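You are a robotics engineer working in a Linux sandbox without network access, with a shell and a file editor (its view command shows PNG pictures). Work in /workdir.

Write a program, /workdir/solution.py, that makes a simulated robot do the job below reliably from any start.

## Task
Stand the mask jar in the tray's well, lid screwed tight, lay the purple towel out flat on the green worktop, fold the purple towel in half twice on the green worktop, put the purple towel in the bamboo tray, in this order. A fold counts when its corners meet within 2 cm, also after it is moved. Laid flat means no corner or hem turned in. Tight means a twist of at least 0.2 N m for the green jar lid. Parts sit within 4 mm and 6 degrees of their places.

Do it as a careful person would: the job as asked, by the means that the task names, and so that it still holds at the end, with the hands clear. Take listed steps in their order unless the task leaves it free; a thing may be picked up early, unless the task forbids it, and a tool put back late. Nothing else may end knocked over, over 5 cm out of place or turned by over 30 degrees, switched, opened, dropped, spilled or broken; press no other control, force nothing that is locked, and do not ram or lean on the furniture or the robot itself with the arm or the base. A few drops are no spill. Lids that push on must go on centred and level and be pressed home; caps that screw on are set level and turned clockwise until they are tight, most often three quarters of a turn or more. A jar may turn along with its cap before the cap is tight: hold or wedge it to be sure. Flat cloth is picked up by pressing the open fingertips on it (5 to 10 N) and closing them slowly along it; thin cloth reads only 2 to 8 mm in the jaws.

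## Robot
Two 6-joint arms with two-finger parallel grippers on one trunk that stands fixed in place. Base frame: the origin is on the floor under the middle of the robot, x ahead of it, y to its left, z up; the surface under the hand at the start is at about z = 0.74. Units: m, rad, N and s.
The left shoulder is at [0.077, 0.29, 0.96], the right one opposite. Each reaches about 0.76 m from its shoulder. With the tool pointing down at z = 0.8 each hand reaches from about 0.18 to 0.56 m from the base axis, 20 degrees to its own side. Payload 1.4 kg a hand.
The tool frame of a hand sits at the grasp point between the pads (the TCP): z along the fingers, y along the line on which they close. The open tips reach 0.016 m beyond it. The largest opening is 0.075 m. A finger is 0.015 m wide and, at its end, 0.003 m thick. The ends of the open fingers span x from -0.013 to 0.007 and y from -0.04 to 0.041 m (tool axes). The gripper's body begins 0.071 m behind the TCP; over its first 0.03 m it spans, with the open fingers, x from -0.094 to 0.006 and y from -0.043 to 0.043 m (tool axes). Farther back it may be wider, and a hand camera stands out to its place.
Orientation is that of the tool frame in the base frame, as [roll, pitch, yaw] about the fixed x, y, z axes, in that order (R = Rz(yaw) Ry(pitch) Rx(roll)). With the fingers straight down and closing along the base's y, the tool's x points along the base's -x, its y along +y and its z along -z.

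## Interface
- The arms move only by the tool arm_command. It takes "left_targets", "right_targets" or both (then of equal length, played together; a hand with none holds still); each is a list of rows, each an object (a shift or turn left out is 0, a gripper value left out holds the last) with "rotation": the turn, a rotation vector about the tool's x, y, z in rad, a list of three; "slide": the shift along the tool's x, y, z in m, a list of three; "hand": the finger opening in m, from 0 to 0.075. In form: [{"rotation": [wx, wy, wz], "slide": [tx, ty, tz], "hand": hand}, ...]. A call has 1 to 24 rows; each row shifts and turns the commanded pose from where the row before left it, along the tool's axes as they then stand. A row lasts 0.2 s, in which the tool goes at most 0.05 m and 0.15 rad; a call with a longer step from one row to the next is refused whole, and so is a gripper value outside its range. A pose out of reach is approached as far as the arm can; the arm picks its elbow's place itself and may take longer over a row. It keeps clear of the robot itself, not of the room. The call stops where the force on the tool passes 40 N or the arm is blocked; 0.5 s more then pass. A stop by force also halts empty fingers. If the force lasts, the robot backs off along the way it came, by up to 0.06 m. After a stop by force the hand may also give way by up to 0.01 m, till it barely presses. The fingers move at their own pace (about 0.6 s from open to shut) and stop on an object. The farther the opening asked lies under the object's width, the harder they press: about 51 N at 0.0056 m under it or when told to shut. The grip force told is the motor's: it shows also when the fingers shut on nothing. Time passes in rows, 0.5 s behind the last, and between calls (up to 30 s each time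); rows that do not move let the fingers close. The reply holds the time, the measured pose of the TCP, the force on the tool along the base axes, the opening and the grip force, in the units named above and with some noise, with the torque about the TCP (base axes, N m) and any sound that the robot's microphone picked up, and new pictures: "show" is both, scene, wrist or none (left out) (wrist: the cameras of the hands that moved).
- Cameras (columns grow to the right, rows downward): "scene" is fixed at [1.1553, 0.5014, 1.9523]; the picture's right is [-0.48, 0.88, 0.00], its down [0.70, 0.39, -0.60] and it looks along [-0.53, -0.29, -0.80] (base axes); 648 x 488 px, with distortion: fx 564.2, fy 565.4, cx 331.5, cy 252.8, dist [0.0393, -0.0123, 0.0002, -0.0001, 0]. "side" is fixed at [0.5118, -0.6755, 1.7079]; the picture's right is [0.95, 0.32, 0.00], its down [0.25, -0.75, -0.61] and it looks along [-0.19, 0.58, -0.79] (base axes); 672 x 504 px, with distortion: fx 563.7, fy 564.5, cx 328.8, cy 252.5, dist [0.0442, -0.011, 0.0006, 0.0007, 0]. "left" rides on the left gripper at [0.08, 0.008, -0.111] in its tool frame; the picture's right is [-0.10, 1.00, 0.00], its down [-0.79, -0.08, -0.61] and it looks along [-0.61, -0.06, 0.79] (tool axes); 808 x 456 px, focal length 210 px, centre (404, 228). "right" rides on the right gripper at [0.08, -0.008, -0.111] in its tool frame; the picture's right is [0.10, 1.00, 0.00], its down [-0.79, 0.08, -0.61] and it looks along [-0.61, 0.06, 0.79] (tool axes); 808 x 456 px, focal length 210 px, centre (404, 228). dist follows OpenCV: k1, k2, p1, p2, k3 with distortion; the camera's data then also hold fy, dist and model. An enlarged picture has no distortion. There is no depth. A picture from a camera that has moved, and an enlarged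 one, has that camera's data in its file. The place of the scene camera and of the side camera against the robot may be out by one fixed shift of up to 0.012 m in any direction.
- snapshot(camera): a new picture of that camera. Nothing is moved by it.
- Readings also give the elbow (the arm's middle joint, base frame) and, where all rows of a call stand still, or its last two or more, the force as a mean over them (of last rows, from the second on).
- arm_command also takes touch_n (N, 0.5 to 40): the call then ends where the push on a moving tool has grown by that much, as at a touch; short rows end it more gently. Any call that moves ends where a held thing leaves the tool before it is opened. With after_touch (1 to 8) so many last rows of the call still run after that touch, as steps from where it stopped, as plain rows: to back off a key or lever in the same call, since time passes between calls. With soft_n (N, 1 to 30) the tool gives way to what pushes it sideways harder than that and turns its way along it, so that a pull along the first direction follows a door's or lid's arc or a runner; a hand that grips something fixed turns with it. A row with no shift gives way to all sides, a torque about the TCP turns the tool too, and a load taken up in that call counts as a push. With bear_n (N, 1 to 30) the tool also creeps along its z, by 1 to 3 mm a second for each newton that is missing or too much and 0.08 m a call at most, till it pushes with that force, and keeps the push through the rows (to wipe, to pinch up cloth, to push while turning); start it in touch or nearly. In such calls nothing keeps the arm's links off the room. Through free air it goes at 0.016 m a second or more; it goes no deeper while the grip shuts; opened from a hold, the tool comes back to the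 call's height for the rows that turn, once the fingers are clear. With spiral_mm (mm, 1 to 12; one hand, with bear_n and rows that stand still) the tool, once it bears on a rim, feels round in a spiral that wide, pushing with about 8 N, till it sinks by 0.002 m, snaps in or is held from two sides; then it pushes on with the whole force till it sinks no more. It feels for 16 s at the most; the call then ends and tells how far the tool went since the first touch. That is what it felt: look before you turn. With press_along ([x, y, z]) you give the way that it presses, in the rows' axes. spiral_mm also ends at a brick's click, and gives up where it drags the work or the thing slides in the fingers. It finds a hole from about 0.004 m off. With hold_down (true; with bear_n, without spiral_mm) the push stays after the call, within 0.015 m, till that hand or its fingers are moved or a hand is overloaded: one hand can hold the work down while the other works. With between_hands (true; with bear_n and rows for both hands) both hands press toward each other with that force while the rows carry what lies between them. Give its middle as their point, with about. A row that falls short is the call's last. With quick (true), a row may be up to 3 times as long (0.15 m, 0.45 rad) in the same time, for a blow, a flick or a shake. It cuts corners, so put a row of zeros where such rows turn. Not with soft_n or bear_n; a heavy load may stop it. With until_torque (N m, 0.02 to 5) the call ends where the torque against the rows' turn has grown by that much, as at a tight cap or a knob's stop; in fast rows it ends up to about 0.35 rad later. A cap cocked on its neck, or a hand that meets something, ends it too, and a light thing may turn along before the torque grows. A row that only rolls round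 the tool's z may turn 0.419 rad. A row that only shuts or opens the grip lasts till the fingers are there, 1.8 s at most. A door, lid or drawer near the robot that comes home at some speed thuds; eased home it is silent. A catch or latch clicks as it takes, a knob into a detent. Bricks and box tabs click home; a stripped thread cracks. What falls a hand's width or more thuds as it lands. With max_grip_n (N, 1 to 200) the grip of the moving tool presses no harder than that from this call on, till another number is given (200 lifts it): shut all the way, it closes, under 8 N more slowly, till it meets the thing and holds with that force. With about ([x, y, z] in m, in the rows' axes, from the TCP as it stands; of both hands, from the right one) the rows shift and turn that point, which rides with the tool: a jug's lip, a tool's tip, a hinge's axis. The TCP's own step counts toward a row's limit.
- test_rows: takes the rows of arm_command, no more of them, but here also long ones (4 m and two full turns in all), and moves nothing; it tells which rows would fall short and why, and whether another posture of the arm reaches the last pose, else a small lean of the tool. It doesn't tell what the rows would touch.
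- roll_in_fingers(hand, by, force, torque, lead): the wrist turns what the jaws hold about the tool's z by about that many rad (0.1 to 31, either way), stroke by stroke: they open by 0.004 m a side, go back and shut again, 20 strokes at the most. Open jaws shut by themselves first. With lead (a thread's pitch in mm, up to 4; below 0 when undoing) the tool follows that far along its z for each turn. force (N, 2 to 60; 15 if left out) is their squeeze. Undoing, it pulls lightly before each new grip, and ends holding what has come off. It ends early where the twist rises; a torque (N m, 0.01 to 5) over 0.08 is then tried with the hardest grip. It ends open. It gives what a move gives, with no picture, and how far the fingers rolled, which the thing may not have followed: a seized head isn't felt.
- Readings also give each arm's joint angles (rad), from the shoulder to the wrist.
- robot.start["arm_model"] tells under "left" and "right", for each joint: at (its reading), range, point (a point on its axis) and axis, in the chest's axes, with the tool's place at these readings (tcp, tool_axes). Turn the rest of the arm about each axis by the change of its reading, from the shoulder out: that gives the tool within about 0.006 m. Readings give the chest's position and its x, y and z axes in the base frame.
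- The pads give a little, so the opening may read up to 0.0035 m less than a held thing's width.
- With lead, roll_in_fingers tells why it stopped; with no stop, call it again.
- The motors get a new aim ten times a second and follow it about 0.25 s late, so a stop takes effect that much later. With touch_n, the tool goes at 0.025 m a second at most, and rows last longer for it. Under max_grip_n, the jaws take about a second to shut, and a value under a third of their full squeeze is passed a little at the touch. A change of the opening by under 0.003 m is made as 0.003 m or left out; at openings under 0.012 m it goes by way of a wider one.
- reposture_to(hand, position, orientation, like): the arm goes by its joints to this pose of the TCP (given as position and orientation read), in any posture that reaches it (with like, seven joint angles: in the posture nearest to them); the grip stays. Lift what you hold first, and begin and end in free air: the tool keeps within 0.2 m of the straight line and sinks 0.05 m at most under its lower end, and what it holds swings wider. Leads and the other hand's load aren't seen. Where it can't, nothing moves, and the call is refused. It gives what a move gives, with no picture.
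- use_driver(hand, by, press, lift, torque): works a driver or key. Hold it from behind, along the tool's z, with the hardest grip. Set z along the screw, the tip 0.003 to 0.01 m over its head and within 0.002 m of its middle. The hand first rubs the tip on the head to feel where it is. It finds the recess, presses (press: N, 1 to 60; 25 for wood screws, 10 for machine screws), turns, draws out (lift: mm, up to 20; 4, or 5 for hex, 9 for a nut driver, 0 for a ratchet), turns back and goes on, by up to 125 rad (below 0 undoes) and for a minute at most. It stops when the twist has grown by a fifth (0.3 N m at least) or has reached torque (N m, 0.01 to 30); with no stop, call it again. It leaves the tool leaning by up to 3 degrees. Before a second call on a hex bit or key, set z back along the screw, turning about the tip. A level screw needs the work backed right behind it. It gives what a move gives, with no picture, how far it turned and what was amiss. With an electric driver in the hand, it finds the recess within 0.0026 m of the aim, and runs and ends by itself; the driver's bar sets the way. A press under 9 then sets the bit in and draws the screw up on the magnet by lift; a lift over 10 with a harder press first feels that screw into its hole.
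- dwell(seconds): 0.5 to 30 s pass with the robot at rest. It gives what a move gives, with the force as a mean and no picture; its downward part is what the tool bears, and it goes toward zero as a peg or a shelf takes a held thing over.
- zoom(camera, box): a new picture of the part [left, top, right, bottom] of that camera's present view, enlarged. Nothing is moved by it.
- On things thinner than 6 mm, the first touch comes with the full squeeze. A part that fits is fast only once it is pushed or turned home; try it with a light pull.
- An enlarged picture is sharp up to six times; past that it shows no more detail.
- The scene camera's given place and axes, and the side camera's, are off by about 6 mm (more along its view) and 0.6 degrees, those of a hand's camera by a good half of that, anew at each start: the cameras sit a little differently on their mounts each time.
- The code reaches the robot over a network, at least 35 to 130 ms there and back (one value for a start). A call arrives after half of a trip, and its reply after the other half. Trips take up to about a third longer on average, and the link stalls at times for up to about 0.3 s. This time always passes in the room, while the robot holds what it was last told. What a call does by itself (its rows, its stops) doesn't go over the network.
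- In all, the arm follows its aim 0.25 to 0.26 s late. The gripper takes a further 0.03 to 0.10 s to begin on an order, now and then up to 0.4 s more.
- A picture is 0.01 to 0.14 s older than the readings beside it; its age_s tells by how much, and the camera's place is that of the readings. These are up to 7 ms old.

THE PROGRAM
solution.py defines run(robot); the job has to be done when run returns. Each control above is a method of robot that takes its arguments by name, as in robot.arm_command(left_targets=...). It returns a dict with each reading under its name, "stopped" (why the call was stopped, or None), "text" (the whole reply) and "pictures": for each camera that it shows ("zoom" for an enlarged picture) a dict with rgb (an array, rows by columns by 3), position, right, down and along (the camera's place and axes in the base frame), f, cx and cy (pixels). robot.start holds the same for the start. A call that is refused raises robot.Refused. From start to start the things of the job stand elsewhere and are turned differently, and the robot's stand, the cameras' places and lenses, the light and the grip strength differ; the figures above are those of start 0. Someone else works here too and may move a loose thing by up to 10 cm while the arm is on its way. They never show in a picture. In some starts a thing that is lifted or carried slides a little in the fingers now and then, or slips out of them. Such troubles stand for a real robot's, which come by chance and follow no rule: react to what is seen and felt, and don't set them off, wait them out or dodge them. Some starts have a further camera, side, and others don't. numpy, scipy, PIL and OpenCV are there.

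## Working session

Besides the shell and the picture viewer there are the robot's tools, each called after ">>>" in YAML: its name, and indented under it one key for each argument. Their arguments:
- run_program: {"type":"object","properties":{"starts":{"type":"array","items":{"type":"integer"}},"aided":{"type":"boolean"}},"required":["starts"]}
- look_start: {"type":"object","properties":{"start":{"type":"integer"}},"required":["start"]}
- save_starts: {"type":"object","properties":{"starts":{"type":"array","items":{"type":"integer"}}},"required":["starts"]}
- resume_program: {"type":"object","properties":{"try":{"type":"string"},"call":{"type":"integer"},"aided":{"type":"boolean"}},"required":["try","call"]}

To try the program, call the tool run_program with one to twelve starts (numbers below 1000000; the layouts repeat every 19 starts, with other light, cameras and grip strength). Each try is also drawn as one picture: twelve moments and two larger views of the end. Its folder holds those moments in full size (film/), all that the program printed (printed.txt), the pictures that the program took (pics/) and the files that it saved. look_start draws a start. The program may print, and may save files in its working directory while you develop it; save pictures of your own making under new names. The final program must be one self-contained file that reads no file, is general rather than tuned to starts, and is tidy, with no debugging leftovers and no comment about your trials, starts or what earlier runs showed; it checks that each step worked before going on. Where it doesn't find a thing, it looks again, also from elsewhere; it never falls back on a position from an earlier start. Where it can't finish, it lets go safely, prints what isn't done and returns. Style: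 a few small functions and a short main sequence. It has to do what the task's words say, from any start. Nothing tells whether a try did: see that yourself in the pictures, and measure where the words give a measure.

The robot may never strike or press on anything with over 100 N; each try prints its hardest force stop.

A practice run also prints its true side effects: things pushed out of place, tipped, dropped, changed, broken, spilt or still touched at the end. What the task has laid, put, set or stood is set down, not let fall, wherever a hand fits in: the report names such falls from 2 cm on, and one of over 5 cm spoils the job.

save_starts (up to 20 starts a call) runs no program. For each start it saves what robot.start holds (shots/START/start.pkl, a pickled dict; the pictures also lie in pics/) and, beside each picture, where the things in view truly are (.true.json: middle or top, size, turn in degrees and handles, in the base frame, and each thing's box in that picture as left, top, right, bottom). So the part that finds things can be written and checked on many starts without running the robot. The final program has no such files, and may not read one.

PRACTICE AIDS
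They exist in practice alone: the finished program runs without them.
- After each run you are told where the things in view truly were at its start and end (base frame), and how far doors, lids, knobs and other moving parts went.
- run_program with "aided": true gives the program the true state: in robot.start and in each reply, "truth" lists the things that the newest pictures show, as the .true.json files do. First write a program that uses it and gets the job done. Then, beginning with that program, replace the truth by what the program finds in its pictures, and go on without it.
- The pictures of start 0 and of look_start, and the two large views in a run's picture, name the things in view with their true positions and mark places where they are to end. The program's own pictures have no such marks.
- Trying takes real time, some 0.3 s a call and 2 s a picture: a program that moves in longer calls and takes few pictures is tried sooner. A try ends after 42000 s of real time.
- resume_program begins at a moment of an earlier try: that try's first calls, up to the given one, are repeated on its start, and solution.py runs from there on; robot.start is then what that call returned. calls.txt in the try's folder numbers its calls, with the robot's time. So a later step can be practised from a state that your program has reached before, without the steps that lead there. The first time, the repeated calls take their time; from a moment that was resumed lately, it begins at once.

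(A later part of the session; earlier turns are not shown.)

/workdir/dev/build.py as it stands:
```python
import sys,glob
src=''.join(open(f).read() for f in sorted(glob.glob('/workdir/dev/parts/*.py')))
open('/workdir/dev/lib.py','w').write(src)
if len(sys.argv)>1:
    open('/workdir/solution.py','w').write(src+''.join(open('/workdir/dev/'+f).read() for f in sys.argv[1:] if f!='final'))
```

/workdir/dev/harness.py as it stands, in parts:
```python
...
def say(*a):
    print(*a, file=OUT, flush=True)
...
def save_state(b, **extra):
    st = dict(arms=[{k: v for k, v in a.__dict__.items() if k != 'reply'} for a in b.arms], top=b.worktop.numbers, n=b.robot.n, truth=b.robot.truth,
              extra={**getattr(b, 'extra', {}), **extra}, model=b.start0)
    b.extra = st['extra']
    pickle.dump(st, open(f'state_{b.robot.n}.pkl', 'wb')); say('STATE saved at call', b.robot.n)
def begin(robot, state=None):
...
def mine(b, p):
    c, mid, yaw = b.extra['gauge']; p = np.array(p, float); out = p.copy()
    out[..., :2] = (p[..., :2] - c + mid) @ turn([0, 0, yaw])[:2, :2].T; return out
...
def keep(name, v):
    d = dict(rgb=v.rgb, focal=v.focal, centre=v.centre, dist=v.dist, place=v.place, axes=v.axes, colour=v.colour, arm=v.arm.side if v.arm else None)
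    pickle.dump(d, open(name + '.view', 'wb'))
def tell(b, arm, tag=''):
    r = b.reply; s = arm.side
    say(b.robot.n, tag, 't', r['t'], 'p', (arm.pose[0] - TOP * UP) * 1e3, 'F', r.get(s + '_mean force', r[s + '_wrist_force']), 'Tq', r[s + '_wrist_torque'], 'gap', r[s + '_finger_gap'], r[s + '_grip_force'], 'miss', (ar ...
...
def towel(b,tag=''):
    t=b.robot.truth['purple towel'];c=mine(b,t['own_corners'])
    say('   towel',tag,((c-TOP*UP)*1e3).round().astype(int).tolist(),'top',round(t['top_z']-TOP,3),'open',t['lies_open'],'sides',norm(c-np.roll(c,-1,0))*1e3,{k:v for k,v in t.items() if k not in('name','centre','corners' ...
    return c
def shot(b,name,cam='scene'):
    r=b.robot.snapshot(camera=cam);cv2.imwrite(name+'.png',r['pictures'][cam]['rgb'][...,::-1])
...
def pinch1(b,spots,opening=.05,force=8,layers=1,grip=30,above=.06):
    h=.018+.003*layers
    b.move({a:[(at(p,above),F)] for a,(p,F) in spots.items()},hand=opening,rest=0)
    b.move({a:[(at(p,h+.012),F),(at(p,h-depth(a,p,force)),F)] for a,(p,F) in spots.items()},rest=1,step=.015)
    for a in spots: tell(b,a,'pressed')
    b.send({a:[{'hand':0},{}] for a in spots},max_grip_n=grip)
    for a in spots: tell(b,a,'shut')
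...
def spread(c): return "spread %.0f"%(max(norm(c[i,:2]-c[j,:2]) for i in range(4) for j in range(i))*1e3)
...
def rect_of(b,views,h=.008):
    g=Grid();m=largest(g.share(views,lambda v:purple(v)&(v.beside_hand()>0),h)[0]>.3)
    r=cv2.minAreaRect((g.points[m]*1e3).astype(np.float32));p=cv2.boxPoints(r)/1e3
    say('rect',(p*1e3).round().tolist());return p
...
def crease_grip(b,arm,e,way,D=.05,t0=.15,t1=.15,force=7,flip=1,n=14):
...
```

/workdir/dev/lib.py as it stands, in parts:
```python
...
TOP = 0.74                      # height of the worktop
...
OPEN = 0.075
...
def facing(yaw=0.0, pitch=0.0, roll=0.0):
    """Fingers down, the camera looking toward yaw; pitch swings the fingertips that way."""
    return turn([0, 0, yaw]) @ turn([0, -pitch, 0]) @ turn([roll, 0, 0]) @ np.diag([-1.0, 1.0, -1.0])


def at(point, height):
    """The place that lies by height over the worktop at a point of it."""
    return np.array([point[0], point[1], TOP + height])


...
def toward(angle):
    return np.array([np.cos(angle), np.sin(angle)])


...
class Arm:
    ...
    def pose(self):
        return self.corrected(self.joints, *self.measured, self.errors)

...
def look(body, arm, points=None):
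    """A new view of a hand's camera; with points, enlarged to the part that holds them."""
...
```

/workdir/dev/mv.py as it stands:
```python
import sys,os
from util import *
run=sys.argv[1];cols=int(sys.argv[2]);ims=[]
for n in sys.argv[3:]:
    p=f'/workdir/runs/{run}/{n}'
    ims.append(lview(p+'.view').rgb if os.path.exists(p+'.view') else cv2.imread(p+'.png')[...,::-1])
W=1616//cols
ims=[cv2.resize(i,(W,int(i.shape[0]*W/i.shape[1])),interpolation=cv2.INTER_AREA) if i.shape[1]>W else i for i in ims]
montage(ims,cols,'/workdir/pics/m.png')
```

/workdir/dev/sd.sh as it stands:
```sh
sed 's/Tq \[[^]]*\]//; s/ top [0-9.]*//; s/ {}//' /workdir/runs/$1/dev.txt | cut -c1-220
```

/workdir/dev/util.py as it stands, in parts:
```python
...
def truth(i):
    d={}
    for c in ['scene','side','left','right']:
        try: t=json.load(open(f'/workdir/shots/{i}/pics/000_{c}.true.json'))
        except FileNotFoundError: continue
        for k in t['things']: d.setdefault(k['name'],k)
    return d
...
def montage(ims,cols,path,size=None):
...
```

```bash
cd /workdir; sh dev/sd.sh 026_start13; cd dev; python3 mv.py 026_start13 3 p s2 s3 s4 s5 s6
```

```text
   towel  [[456, -35, 3], [446, -54, 3], [456, -30, 16], [462, -25, 10]] open 0.27 sides [21.5 29.1  9.8 13.6]
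90 pressed t 144.5 p [ 352.6 -203.9   24.3] F [-1.7, 0.5, 8.3]  gap 0.0747 0.0 miss [ 7.   3.4 13.4]
91 narrow t 147.9 p [ 358.2 -180.    26.6] F [-0.9, -2.6, 7.0]  gap 0.0183 3.7 miss [ 5.4  0.1 11.3]
92 shut t 149.1 p [ 359.1 -178.2   27.1] F [-0.6, -1.56, 7.89]  gap 0.0127 28.2 miss [ 6.3  1.9 11.9]
   towel  [[456, -36, 3], [447, -55, 3], [456, -32, 17], [462, -28, 11]] open 0.23 sides [21.  28.4  9.4 12.8]
   towel  [[455, -81, 3], [443, -98, 3], [456, -73, 17], [463, -74, 8]] open 0.17 sides [20.8 31.5 11.4 11.7]
   towel  [[426, -183, 81], [404, -180, 62], [426, -160, 94], [431, -164, 86]] open 0.08 sides [29.2 43.7 10.2 20.3]
98  t 154.3 p [ 339.9 -159.9  257.3] F [-1.02, 0.08, -2.38]  gap 0.0124 25.3 miss [-0.1  0.1 -2.8]
   towel  [[233, -256, 68], [231, -278, 51], [202, -260, 84], [205, -256, 72]] open 0.09 sides [27.9 47.5 13.  28.3]
   towel  [[283, -261, 15], [275, -281, 8], [248, -268, 13], [264, -261, 17]] open 0.22 sides [22.6 30.4 17.9 19.1]
103  t 166.0 p [ 401.1 -346.5   60.9] F [-2.73, -0.23, 0.39]  gap 0.0496 0.0 miss [1.2 0.5 1. ]
   towel TRAY [[283, -261, 15], [275, -281, 8], [247, -268, 12], [263, -261, 17]] open 0.25 sides [22.6 31.1 18.2 20.1]
spread 37
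```

View /workdir/pics/m.png

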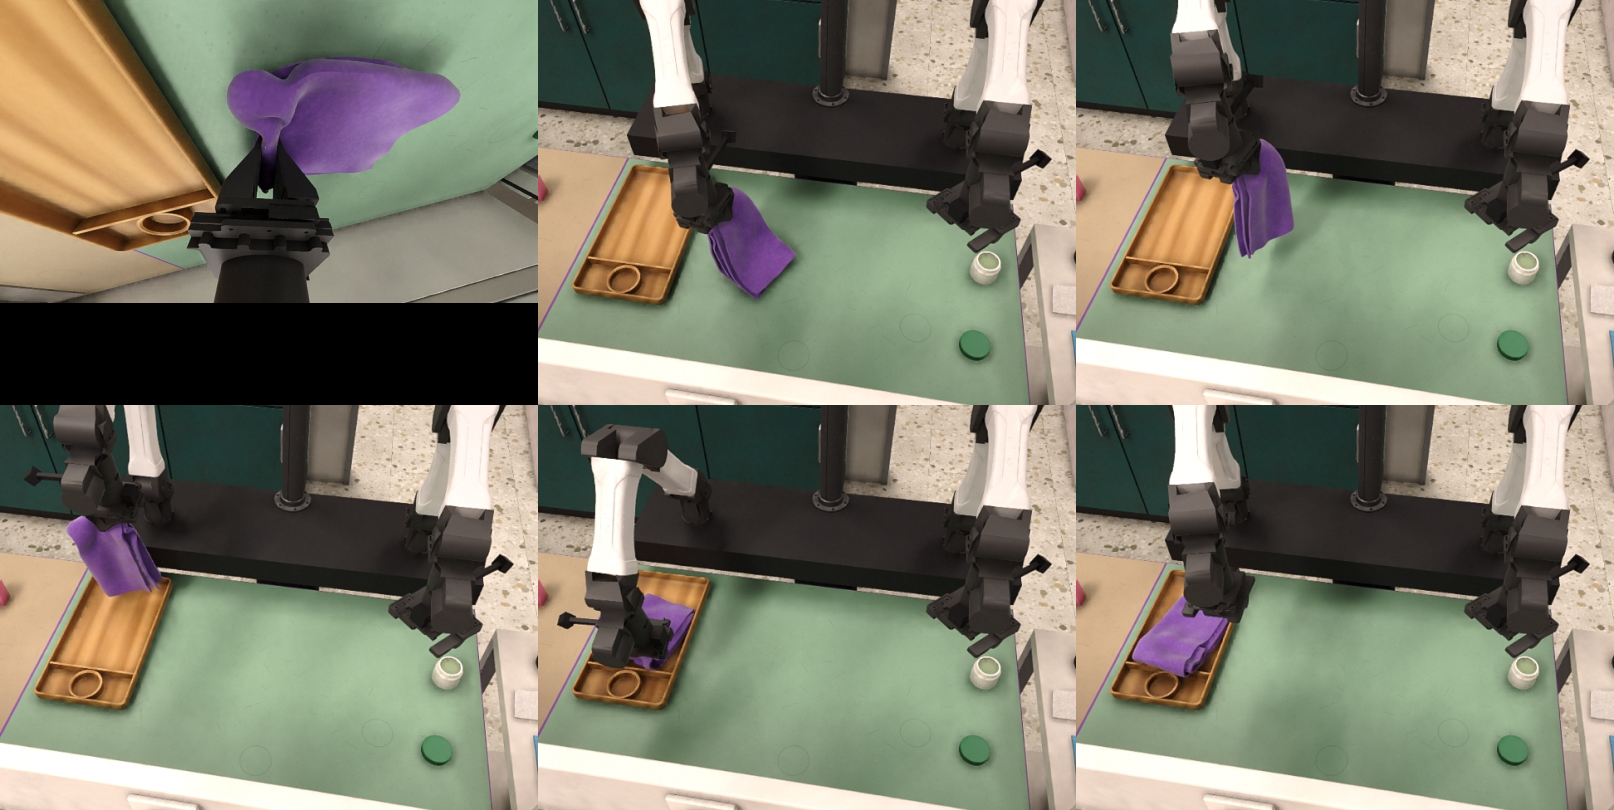

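```bash
cd /workdir/dev; cat > exp26.py <<'E'
def run(robot):
    b=begin(robot,'/workdir/runs/018_start13/state_71.pkl');L,R=b.arms
    shot(b,'s0');c=towel(b)
    b.go(R,(at([.3,-.33],.2),facing(0)))
    P=np.array([c[2,0]-.04,min(c[2,1],c[3,1])-.046]);F=facing()
    pinch1(b,{L:(P,F)},opening=.075,layers=2,force=11);towel(b);keep('p',look(b,L))
    def go(*path,**k): return b.go(L,*[(at([x,y],h),facing(0,0,r)) for x,y,h,r in path],**k)
    x=P[0]
    go((*P,.04,0),(x,.37,.06,0),step=.025);shot(b,'s1');c=towel(b)
    e=c[:2,1].mean();x=c[:2,0].mean()-.04;m=e+.215
    go((x,m+.1,.14,0),(x,m,.2,0),(x,m-.08,.17,.1),step=.025);shot(b,'s2');towel(b)
    go((x,e+.08,.1,.3),(x,e+.05,.06,.35),step=.02);shot(b,'s3');towel(b);tell(b,L);keep('q',look(b,L))
    go((x,e+.02,.055,.35),step=.005,hand=(.01,.07));shot(b,'s4');towel(b)
    go((x,e-.02,.05,.3),step=.01);shot(b,'s5');towel(b)
    go((x,e,.12,0),(.4,.2,.2,0));shot(b,'s6');say(spread(towel(b,'FOLD2')))
    save_state(b)
E
python3 build.py harness.py exp26.py
```

```text
(no output)
```

>>> resume_program:
  try: "018_start13"
  call: 71
  aided: true

```text
start 13: the program ran to its end; ended at 145 s after 19 calls; force stops 0; side effects: none; picture: runs/027_start13/film.png
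truly, at the start (base frame, m): mask jar middle [0.328, 0.376, 0.764], turned -78.0 degrees; green jar lid middle [0.495, 0.354, 0.747], turned 57.0 degrees; purple towel middle [0.368, 0.01, 0.766], its own corners [[0.296, -0.061, 0.743], [0.461, -0.083, 0.743], [0.45, 0.109, 0.743], [0.284, -0.035, 0.769]], 26% lying open; green worktop top [0.435, -0.012, 0.74], turned -90.0 degrees; tray top [0.301, -0.348, 0.745], turned -90.0 degrees; compact lid middle [0.305, 0.57, 0.814], turned to -0.0 degrees (shut 0.0, open 115.0); blush compact middle [0.305, 0.57, 0.805], turned -90.0 degrees; tester wipe middle [0.404, 0.517, 0.804], its own corners [[0.373, 0.55, 0.803], [0.375, 0.49, 0.803], [0.435, 0.484, 0.803], [0.433, 0.544, 0.803]], 100% lying open; stray mascara middle [0.395, 0.63, 0.86], turned 0.0 degrees; tester brush middle [0.338, 0.687, 0.808], turned 86.0 degrees; bamboo tray middle [0.337, -0.348, 0.753], turned -90.0 degrees; tester brush middle [0.338, 0.727, 0.808], turned 86.0 degrees; glass cloth middle [0.538, 0.588, 0.803], its own corners [[0.459, 0.66, 0.804], [0.467, 0.512, 0.803], [0.614, 0.517, 0.803], [0.606, 0.665, 0.803]], 100% lying open
truly, at the end (base frame, m): mask jar middle [0.328, 0.376, 0.764], turned -78.0 degrees; green jar lid middle [0.495, 0.354, 0.747], turned 57.0 degrees; purple towel middle [0.386, 0.101, 0.756], its own corners [[0.452, 0.012, 0.743], [0.445, 0.02, 0.748], [0.456, 0.059, 0.774], [0.462, 0.055, 0.771]], 25% lying open; green worktop top [0.435, -0.012, 0.74], turned -90.0 degrees; tray top [0.301, -0.348, 0.745], turned -90.0 degrees; bamboo tray middle [0.337, -0.348, 0.753], turned -90.0 degrees; tester wipe middle [0.404, 0.517, 0.804], its own corners [[0.373, 0.55, 0.803], [0.375, 0.49, 0.803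], [0.435, 0.484, 0.803], [0.433, 0.544, 0.803]], 100% lying open; pink scent flask middle [0.275, -0.633, 0.774], turned -85.0 degrees; atomiser pump middle [0.425, -0.653, 0.782], turned -90.0 degrees; compact lid middle [0.305, 0.57, 0.814], turned to -0.0 degrees (shut 0.0, open 115.0); blush compact middle [0.305, 0.57, 0.805], turned -90.0 degrees; purple scent flask middle [0.291, -0.703, 0.774], turned -87.0 degrees; atomiser pump middle [0.425, -0.703, 0.782], turned -90.0 degrees; pump holder middle [0.425, -0.703, 0.769], turned -90.0 degrees; glass cloth middle [0.538, 0.588, 0.803], its own corners [[0.459, 0.66, 0.804], [0.467, 0.512, 0.803], [0.614, 0.517, 0.803], [0.606, 0.665, 0.803]], 100% lying open; stray mascara middle [0.395, 0.63, 0.86], turned 0.0 degrees
truly, parts that move: compact lid turns from 0 (shut) to 115 (open) degrees: -0 at the start, -0 to -0 on the way, -0 at the end
```

```bash
cd /workdir; sh dev/sd.sh 027_start13; cd dev; python3 mv.py 027_start13 3 s1 s2 s3 q s4 s6
```

```text
   towel  [[454, -188, 3], [445, -187, 10], [424, 242, 9], [439, 239, 9]] open 0.52 sides [ 11.4 429.6  15.3 427.3]
75 pressed t 125.2 p [386.6 192.8  23.4] F [-0.4, 1.4, 9.2]  gap 0.0747 0.1 miss [ 2.9 -0.1 19.3]
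76 shut t 128.8 p [387.9 192.7  24.4] F [-0.76, 0.98, 10.03]  gap 0.0146 27.8 miss [ 4.2 -0.2 20.3]
   towel  [[454, -167, 3], [447, -160, 9], [426, 219, 10], [436, 219, 6]] open 0.47 sides [ 11.6 379.6  10.8 386.5]
   towel  [[448, 10, 3], [441, 18, 9], [425, 383, 31], [431, 381, 21]] open 0.43 sides [ 12.2 366.   11.8 371.8]
   towel  [[448, 11, 3], [441, 19, 9], [448, 170, 145], [454, 169, 135]] open 0.24 sides [ 12.2 203.3  11.7 206. ]
   towel  [[448, 11, 3], [441, 19, 10], [450, 88, 42], [456, 92, 33]] open 0.24 sides [12.7 76.6 11.5 86.7]
83  t 138.2 p [406.   63.6  64.2] F [-3.1, 3.0, 0.7]  gap 0.0115 27.5 miss [ 1.9 -0.4  4.2]
   towel  [[448, 11, 3], [441, 19, 8], [452, 58, 34], [458, 54, 31]] open 0.25 sides [11.7 48.1  7.8 52.3]
   towel  [[448, 11, 3], [441, 19, 8], [452, 58, 34], [458, 54, 31]] open 0.25 sides [11.7 48.1  7.8 52.3]
   towel FOLD2 [[448, 11, 3], [441, 19, 8], [452, 58, 34], [458, 54, 31]] open 0.25 sides [11.7 48.1  7.8 52.3]
spread 47
STATE saved at call 90
```

View /workdir/pics/m.png

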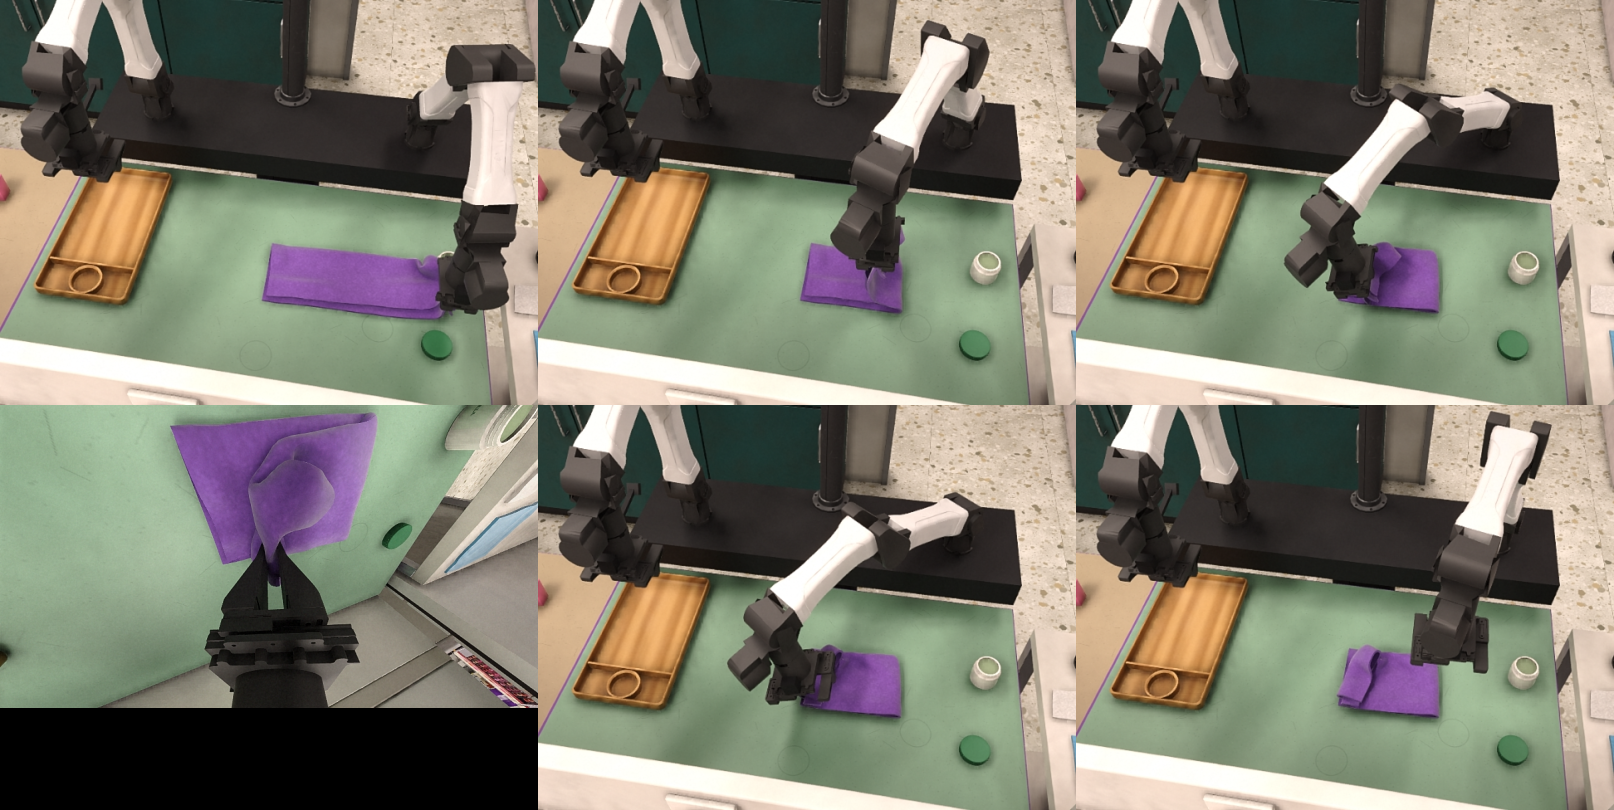

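```bash
cd /workdir/dev; cat > exp27.py <<'E'
def run(robot):
    b=begin(robot,'/workdir/runs/027_start13/state_90.pkl');L,R=b.arms
    b.go(L,(at([.38,.12],.17),facing()),hand=OPEN,rest=2);v=look(b,L);keep('v',v);rect_of(b,[v],.012)
    F=facing(-np.pi/2);x=.395
    def go(*path,**k): return b.go(L,*[(at([x,y],h),F) for y,h in path],**k)
    go((.11,.08),(.1,.039),step=.02);tell(b,L);keep('p0',look(b,L))
    go((.04,.039),step=.01);keep('p1',look(b,L));shot(b,'s1');towel(b)
    go((0,.039),step=.01);keep('p2',look(b,L));shot(b,'s2');towel(b)
    go((-.05,.039),step=.01);shot(b,'s3');towel(b)
    b.go(L,(at([x,-.05],.1),F),(at([.38,.1],.17),facing()),rest=2);v=look(b,L);keep('w',v);rect_of(b,[v],.012)
    shot(b,'s6');say(spread(towel(b,'FOLD2')))
    save_state(b)
E
python3 build.py harness.py exp27.py
```

```text
(no output)
```

>>> resume_program:
  try: "027_start13"
  call: 90
  aided: true

```text
start 13: the program ran to its end; ended at 164 s after 16 calls; force stops 0; side effects: none; picture: runs/028_start13/film.png
truly, at the start (base frame, m): mask jar middle [0.328, 0.376, 0.764], turned -78.0 degrees; green jar lid middle [0.495, 0.354, 0.747], turned 57.0 degrees; purple towel middle [0.368, 0.01, 0.766], its own corners [[0.296, -0.061, 0.743], [0.461, -0.083, 0.743], [0.45, 0.109, 0.743], [0.284, -0.035, 0.769]], 26% lying open; green worktop top [0.435, -0.012, 0.74], turned -90.0 degrees; tray top [0.301, -0.348, 0.745], turned -90.0 degrees; compact lid middle [0.305, 0.57, 0.814], turned to -0.0 degrees (shut 0.0, open 115.0); blush compact middle [0.305, 0.57, 0.805], turned -90.0 degrees; tester wipe middle [0.404, 0.517, 0.804], its own corners [[0.373, 0.55, 0.803], [0.375, 0.49, 0.803], [0.435, 0.484, 0.803], [0.433, 0.544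, 0.803]], 100% lying open; stray mascara middle [0.395, 0.63, 0.86], turned 0.0 degrees; tester brush middle [0.338, 0.687, 0.808], turned 86.0 degrees; bamboo tray middle [0.337, -0.348, 0.753], turned -90.0 degrees; tester brush middle [0.338, 0.727, 0.808], turned 86.0 degrees; glass cloth middle [0.538, 0.588, 0.803], its own corners [[0.459, 0.66, 0.804], [0.467, 0.512, 0.803], [0.614, 0.517, 0.803], [0.606, 0.665, 0.803]], 100% lying open
truly, at the end (base frame, m): mask jar middle [0.328, 0.376, 0.764], turned -78.0 degrees; green jar lid middle [0.495, 0.354, 0.747], turned 57.0 degrees; purple towel middle [0.379, -0.021, 0.753], its own corners [[0.449, -0.098, 0.743], [0.442, -0.09, 0.748], [0.437, -0.159, 0.743], [0.457, -0.125, 0.743]], 30% lying open; green worktop top [0.435, -0.012, 0.74], turned -90.0 degrees; tray top [0.301, -0.348, 0.745], turned -90.0 degrees; bamboo tray middle [0.337, -0.348, 0.753], turned -90.0 degrees; pink scent flask middle [0.275, -0.633, 0.774], turned -85.0 degrees; atomiser pump middle [0.425, -0.653, 0.782], turned -90.0 degrees; purple scent flask middle [0.291, -0.703, 0.774], turned -87.0 degrees; atomiser pump middle [0.425, -0.703, 0.782], turned -90.0 degrees; pump holder middle [0.425, -0.703, 0.769], turned -90.0 degrees; tester wipe middle [0.404, 0.517, 0.804], its own corners [[0.373, 0.55, 0.803], [0.375, 0.49, 0.803], [0.435, 0.484, 0.803], [0.433, 0.544, 0.803]], 100% lying open
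truly, parts that move: compact lid turns from 0 (shut) to 115 (open) degrees: -0 at the start, -0 to -0 on the way, -0 at the end
```

```bash
cd /workdir; sh dev/sd.sh 028_start13; cd dev; python3 mv.py 028_start13 3 v p0 p1 p2 s3 w
```

```text
rect [[298.0, 9.0], [428.0, 2.0], [439.0, 206.0], [310.0, 213.0]]
94  t 153.4 p [396.5  99.7  41.5] F [-0.2, -0.1, 0.6]  gap 0.075 0.0 miss [ 1.5 -0.3  2.5]
   towel  [[444, -15, 3], [438, -8, 8], [445, 6, 42], [454, 18, 38]] open 0.24 sides [10.5 37.4 15.5 49.1]
   towel  [[444, -52, 3], [437, -44, 8], [444, -34, 41], [453, -12, 32]] open 0.24 sides [11.7 35.2 25.1 50. ]
   towel  [[444, -99, 3], [437, -92, 8], [445, -85, 40], [453, -62, 31]] open 0.24 sides [11.1 33.7 26.  47.3]
rect [[275.0, 73.0], [319.0, -175.0], [471.0, -148.0], [428.0, 100.0]]
   towel FOLD2 [[444, -99, 3], [437, -91, 8], [432, -160, 3], [452, -126, 3]] open 0.3 sides [11.7 69.4 39.4 28.2]
spread 69
STATE saved at call 106
```

View /workdir/pics/m.png

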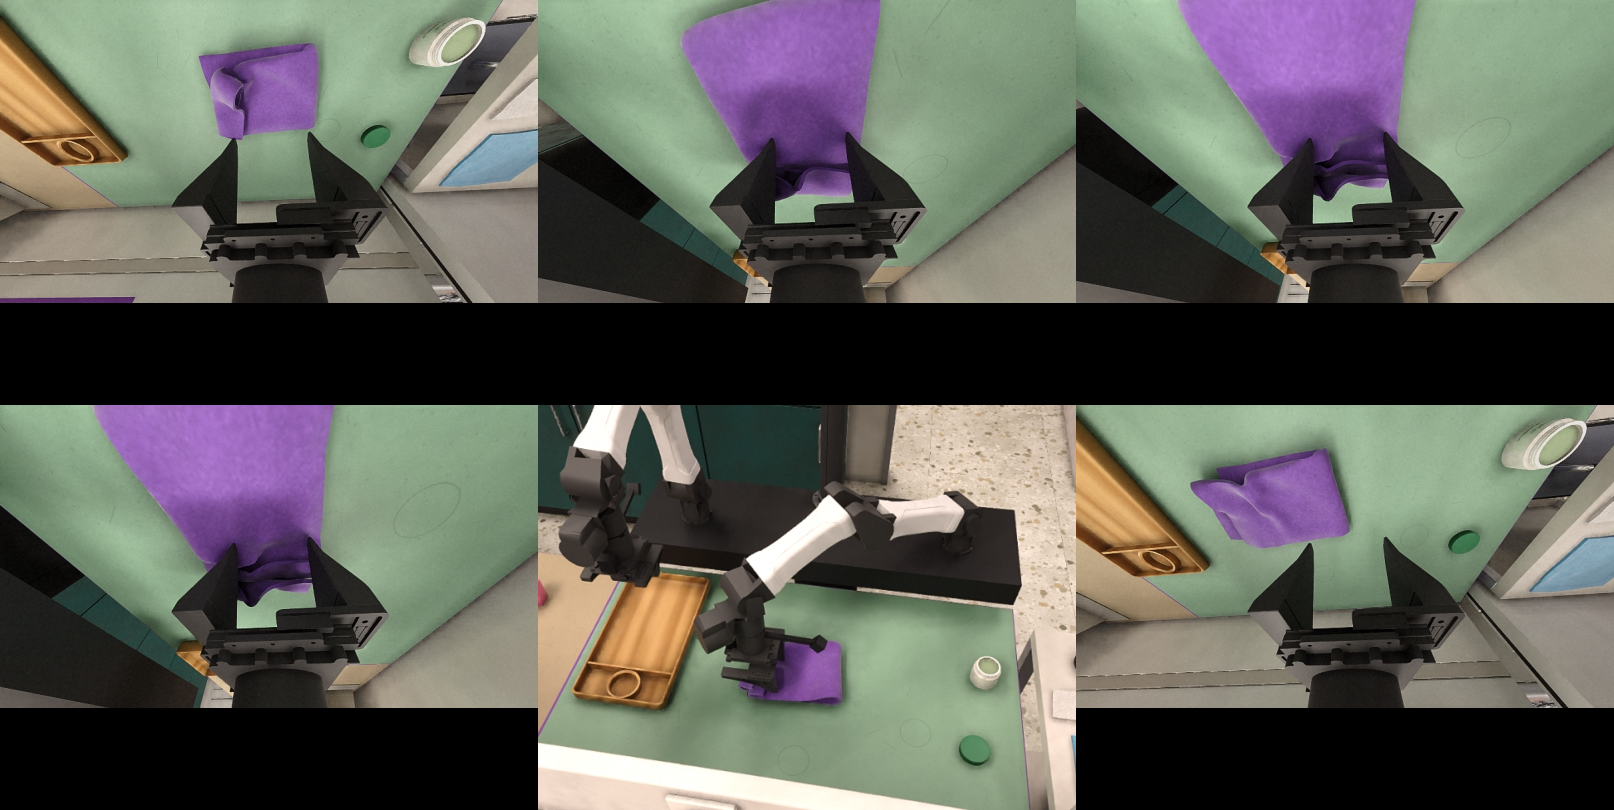

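```bash
cd /workdir/dev; cat >> harness.py <<'E'
def pattern(b,u,tag=''):
    t=b.robot.truth['purple towel'];c=mine(b,t['own_corners']);d=(c[:,:2]-c[:,:2].mean(0))*1e3;u=toward(u)
    say('   ',tag,'at',(c.mean(0)[:2]*1e3).round(),'along',(d@u).round(),'across',(d@[-u[1],u[0]]).round(),'z',((c[:,2]-TOP)*1e3).round(),spread(c),'top',round(t['top_z']-TOP,3))
    return c
E
cat > exp28.py <<'E'
def run(robot):
    b=begin(robot,'/workdir/runs/020_start13/state_87.pkl');L,R=b.arms
    shot(b,'s0');A=np.pi/2-.26;u=toward(A);e=np.array([.342,-.221]);pattern(b,A)
    crease_grip(b,R,e,u,D=.055)
    P=R.pose[0][:2]
    def go(name,*path,**k):
        b.go(R,*[(at([x,y],h),facing(np.radians(a),0,.15)) for x,y,h,a in path],step=.02,**k);shot(b,name);pattern(b,np.radians(path[-1][3]+90),name)
    go('s1',(*P,.06,-15),(.33,-.2,.12,-10),(.245,-.25,.12,0))
    go('s2',(.245,-.33,.12,0))
    go('s3',(.245,-.385,.13,0))
    go('s4',(.25,-.385,.15,25),(.265,-.375,.15,55),(.275,-.36,.15,90))
    go('s5',(.32,-.35,.1,90),(.365,-.35,.05,90),(.375,-.35,.035,90))
    b.go(R,(at([.38,-.35],.045),facing(np.pi/2,0,.3)),step=.005,hand=(.015,.05),rest=2);tell(b,R)
    b.go(R,(at([.39,-.35],.12),facing(np.pi/2,0,.2)),(at([.36,-.15],.2),facing()));shot(b,'s6');pattern(b,np.pi)
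E
python3 build.py harness.py exp28.py
```

```text
(no output)
```

>>> resume_program:
  try: "020_start13"
  call: 87
  aided: true

```text
start 13: the program ran to its end; ended at 171 s after 18 calls; force stops 0; side effects: none; picture: runs/029_start13/film.png
truly, at the start (base frame, m): mask jar middle [0.328, 0.376, 0.764], turned -78.0 degrees; green jar lid middle [0.495, 0.354, 0.747], turned 57.0 degrees; purple towel middle [0.368, 0.01, 0.766], its own corners [[0.296, -0.061, 0.743], [0.461, -0.083, 0.743], [0.45, 0.109, 0.743], [0.284, -0.035, 0.769]], 26% lying open; green worktop top [0.435, -0.012, 0.74], turned -90.0 degrees; tray top [0.301, -0.348, 0.745], turned -90.0 degrees; compact lid middle [0.305, 0.57, 0.814], turned to -0.0 degrees (shut 0.0, open 115.0); blush compact middle [0.305, 0.57, 0.805], turned -90.0 degrees; tester wipe middle [0.404, 0.517, 0.804], its own corners [[0.373, 0.55, 0.803], [0.375, 0.49, 0.803], [0.435, 0.484, 0.803], [0.433, 0.544, 0.803]], 100% lying open; stray mascara middle [0.395, 0.63, 0.86], turned 0.0 degrees; tester brush middle [0.338, 0.687, 0.808], turned 86.0 degrees; bamboo tray middle [0.337, -0.348, 0.753], turned -90.0 degrees; tester brush middle [0.338, 0.727, 0.808], turned 86.0 degrees; glass cloth middle [0.538, 0.588, 0.803], its own corners [[0.459, 0.66, 0.804], [0.467, 0.512, 0.803], [0.614, 0.517, 0.803], [0.606, 0.665, 0.803]], 100% lying open
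truly, at the end (base frame, m): mask jar middle [0.328, 0.376, 0.764], turned -78.0 degrees; green jar lid middle [0.495, 0.354, 0.747], turned 57.0 degrees; purple towel middle [0.323, -0.351, 0.763], its own corners [[0.296, -0.265, 0.754], [0.294, -0.268, 0.748], [0.287, -0.263, 0.768], [0.298, -0.26, 0.768]], 22% lying open; green worktop top [0.435, -0.012, 0.74], turned -90.0 degrees; tray top [0.301, -0.348, 0.745], turned -90.0 degrees; tester wipe middle [0.404, 0.517, 0.804], its own corners [[0.373, 0.55, 0.803], [0.375, 0.49, 0.803], [0.435, 0.484, 0.803], [0.433, 0.544, 0.803]], 100% lying open; compact lid middle [0.305, 0.57, 0.814], turned to -0.0 degrees (shut 0.0, open 115.0); bamboo tray middle [0.337, -0.348, 0.753], turned -90.0 degrees; blush compact middle [0.305, 0.57, 0.805], turned -90.0 degrees; stray mascara middle [0.395, 0.63, 0.86], turned 0.0 degrees; glass cloth middle [0.538, 0.588, 0.803], its own corners [[0.459, 0.66, 0.804], [0.467, 0.512, 0.803], [0.614, 0.517, 0.803], [0.606, 0.665, 0.803]], 100% lying open; tester brush middle [0.338, 0.687, 0.808], turned 86.0 degrees; tester brush middle [0.338, 0.727, 0.808], turned 86.0 degrees
truly, parts that move: compact lid turns from 0 (shut) to 115 (open) degrees: -0 at the start, -0 to -0 on the way, -0 at the end
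```

```bash
cd /workdir; sh dev/sd.sh 029_start13; cd dev; cat > mc.py <<'E'
import sys
from util import *
run=sys.argv[1];cols=int(sys.argv[2]);l,t,r,b=map(int,sys.argv[3].split(','));ims=[]
for n in sys.argv[4:]:
    i=cv2.imread(f'/workdir/runs/{run}/{n}.png')[t:b,l:r,::-1];ims.append(i)
montage(ims,cols,'/workdir/pics/m.png')
E
python3 mc.py 029_start13 3 0,120,360,400 s1 s2 s3 s4 s5 s6
```

```text
     at [455. -36.] along [  1. -20.   6.  12.] across [-1.  4.  1. -4.] z [ 3.  3. 16. 10.] spread 33
90 pressed t 144.4 p [ 352.7 -204.5   25.2] F [-1.4, 0.6, 7.8]  gap 0.0747 0.0 miss [ 7.1  2.8 14.2]
91 narrow t 147.8 p [ 358.3 -179.9   26.8] F [-0.9, -2.3, 6.8]  gap 0.0183 3.7 miss [ 5.5  0.2 11.6]
92 shut t 149.0 p [ 359.4 -177.4   27.7] F [-0.34, -1.2, 7.34]  gap 0.0127 28.3 miss [ 6.6  2.7 12.5]
    s1 at [ 359. -176.] along [  1. -15.   6.   7.] across [-1. 11. -2. -9.] z [ 3.  3. 18. 11.] spread 30
    s2 at [ 331. -204.] along [  0. -13.   5.   7.] across [ 0.  5.  0. -6.] z [ 3.  3. 18. 10.] spread 22
    s3 at [ 334. -294.] along [-3. -3.  3.  2.] across [ 1.  5.  1. -7.] z [13.  8. 28. 22.] spread 12
    s4 at [ 307. -267.] along [-1.  2.  3. -4.] across [ 2.  4. -1. -6.] z [13.  8. 26. 21.] spread 12
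    s5 at [ 302. -266.] along [-1.  1.  4. -5.] across [ 1.  4. -1. -5.] z [13.  8. 27. 22.] spread 11
103  t 166.7 p [ 381.1 -351.7   46.7] F [-2.54, -0.07, 0.71]  gap 0.0499 0.0 miss [ 1.1 -1.7  1.8]
     at [ 289. -265.] along [-2. -0.  7. -4.] across [ 1.  4. -1. -4.] z [14.  8. 28. 28.] spread 11
```

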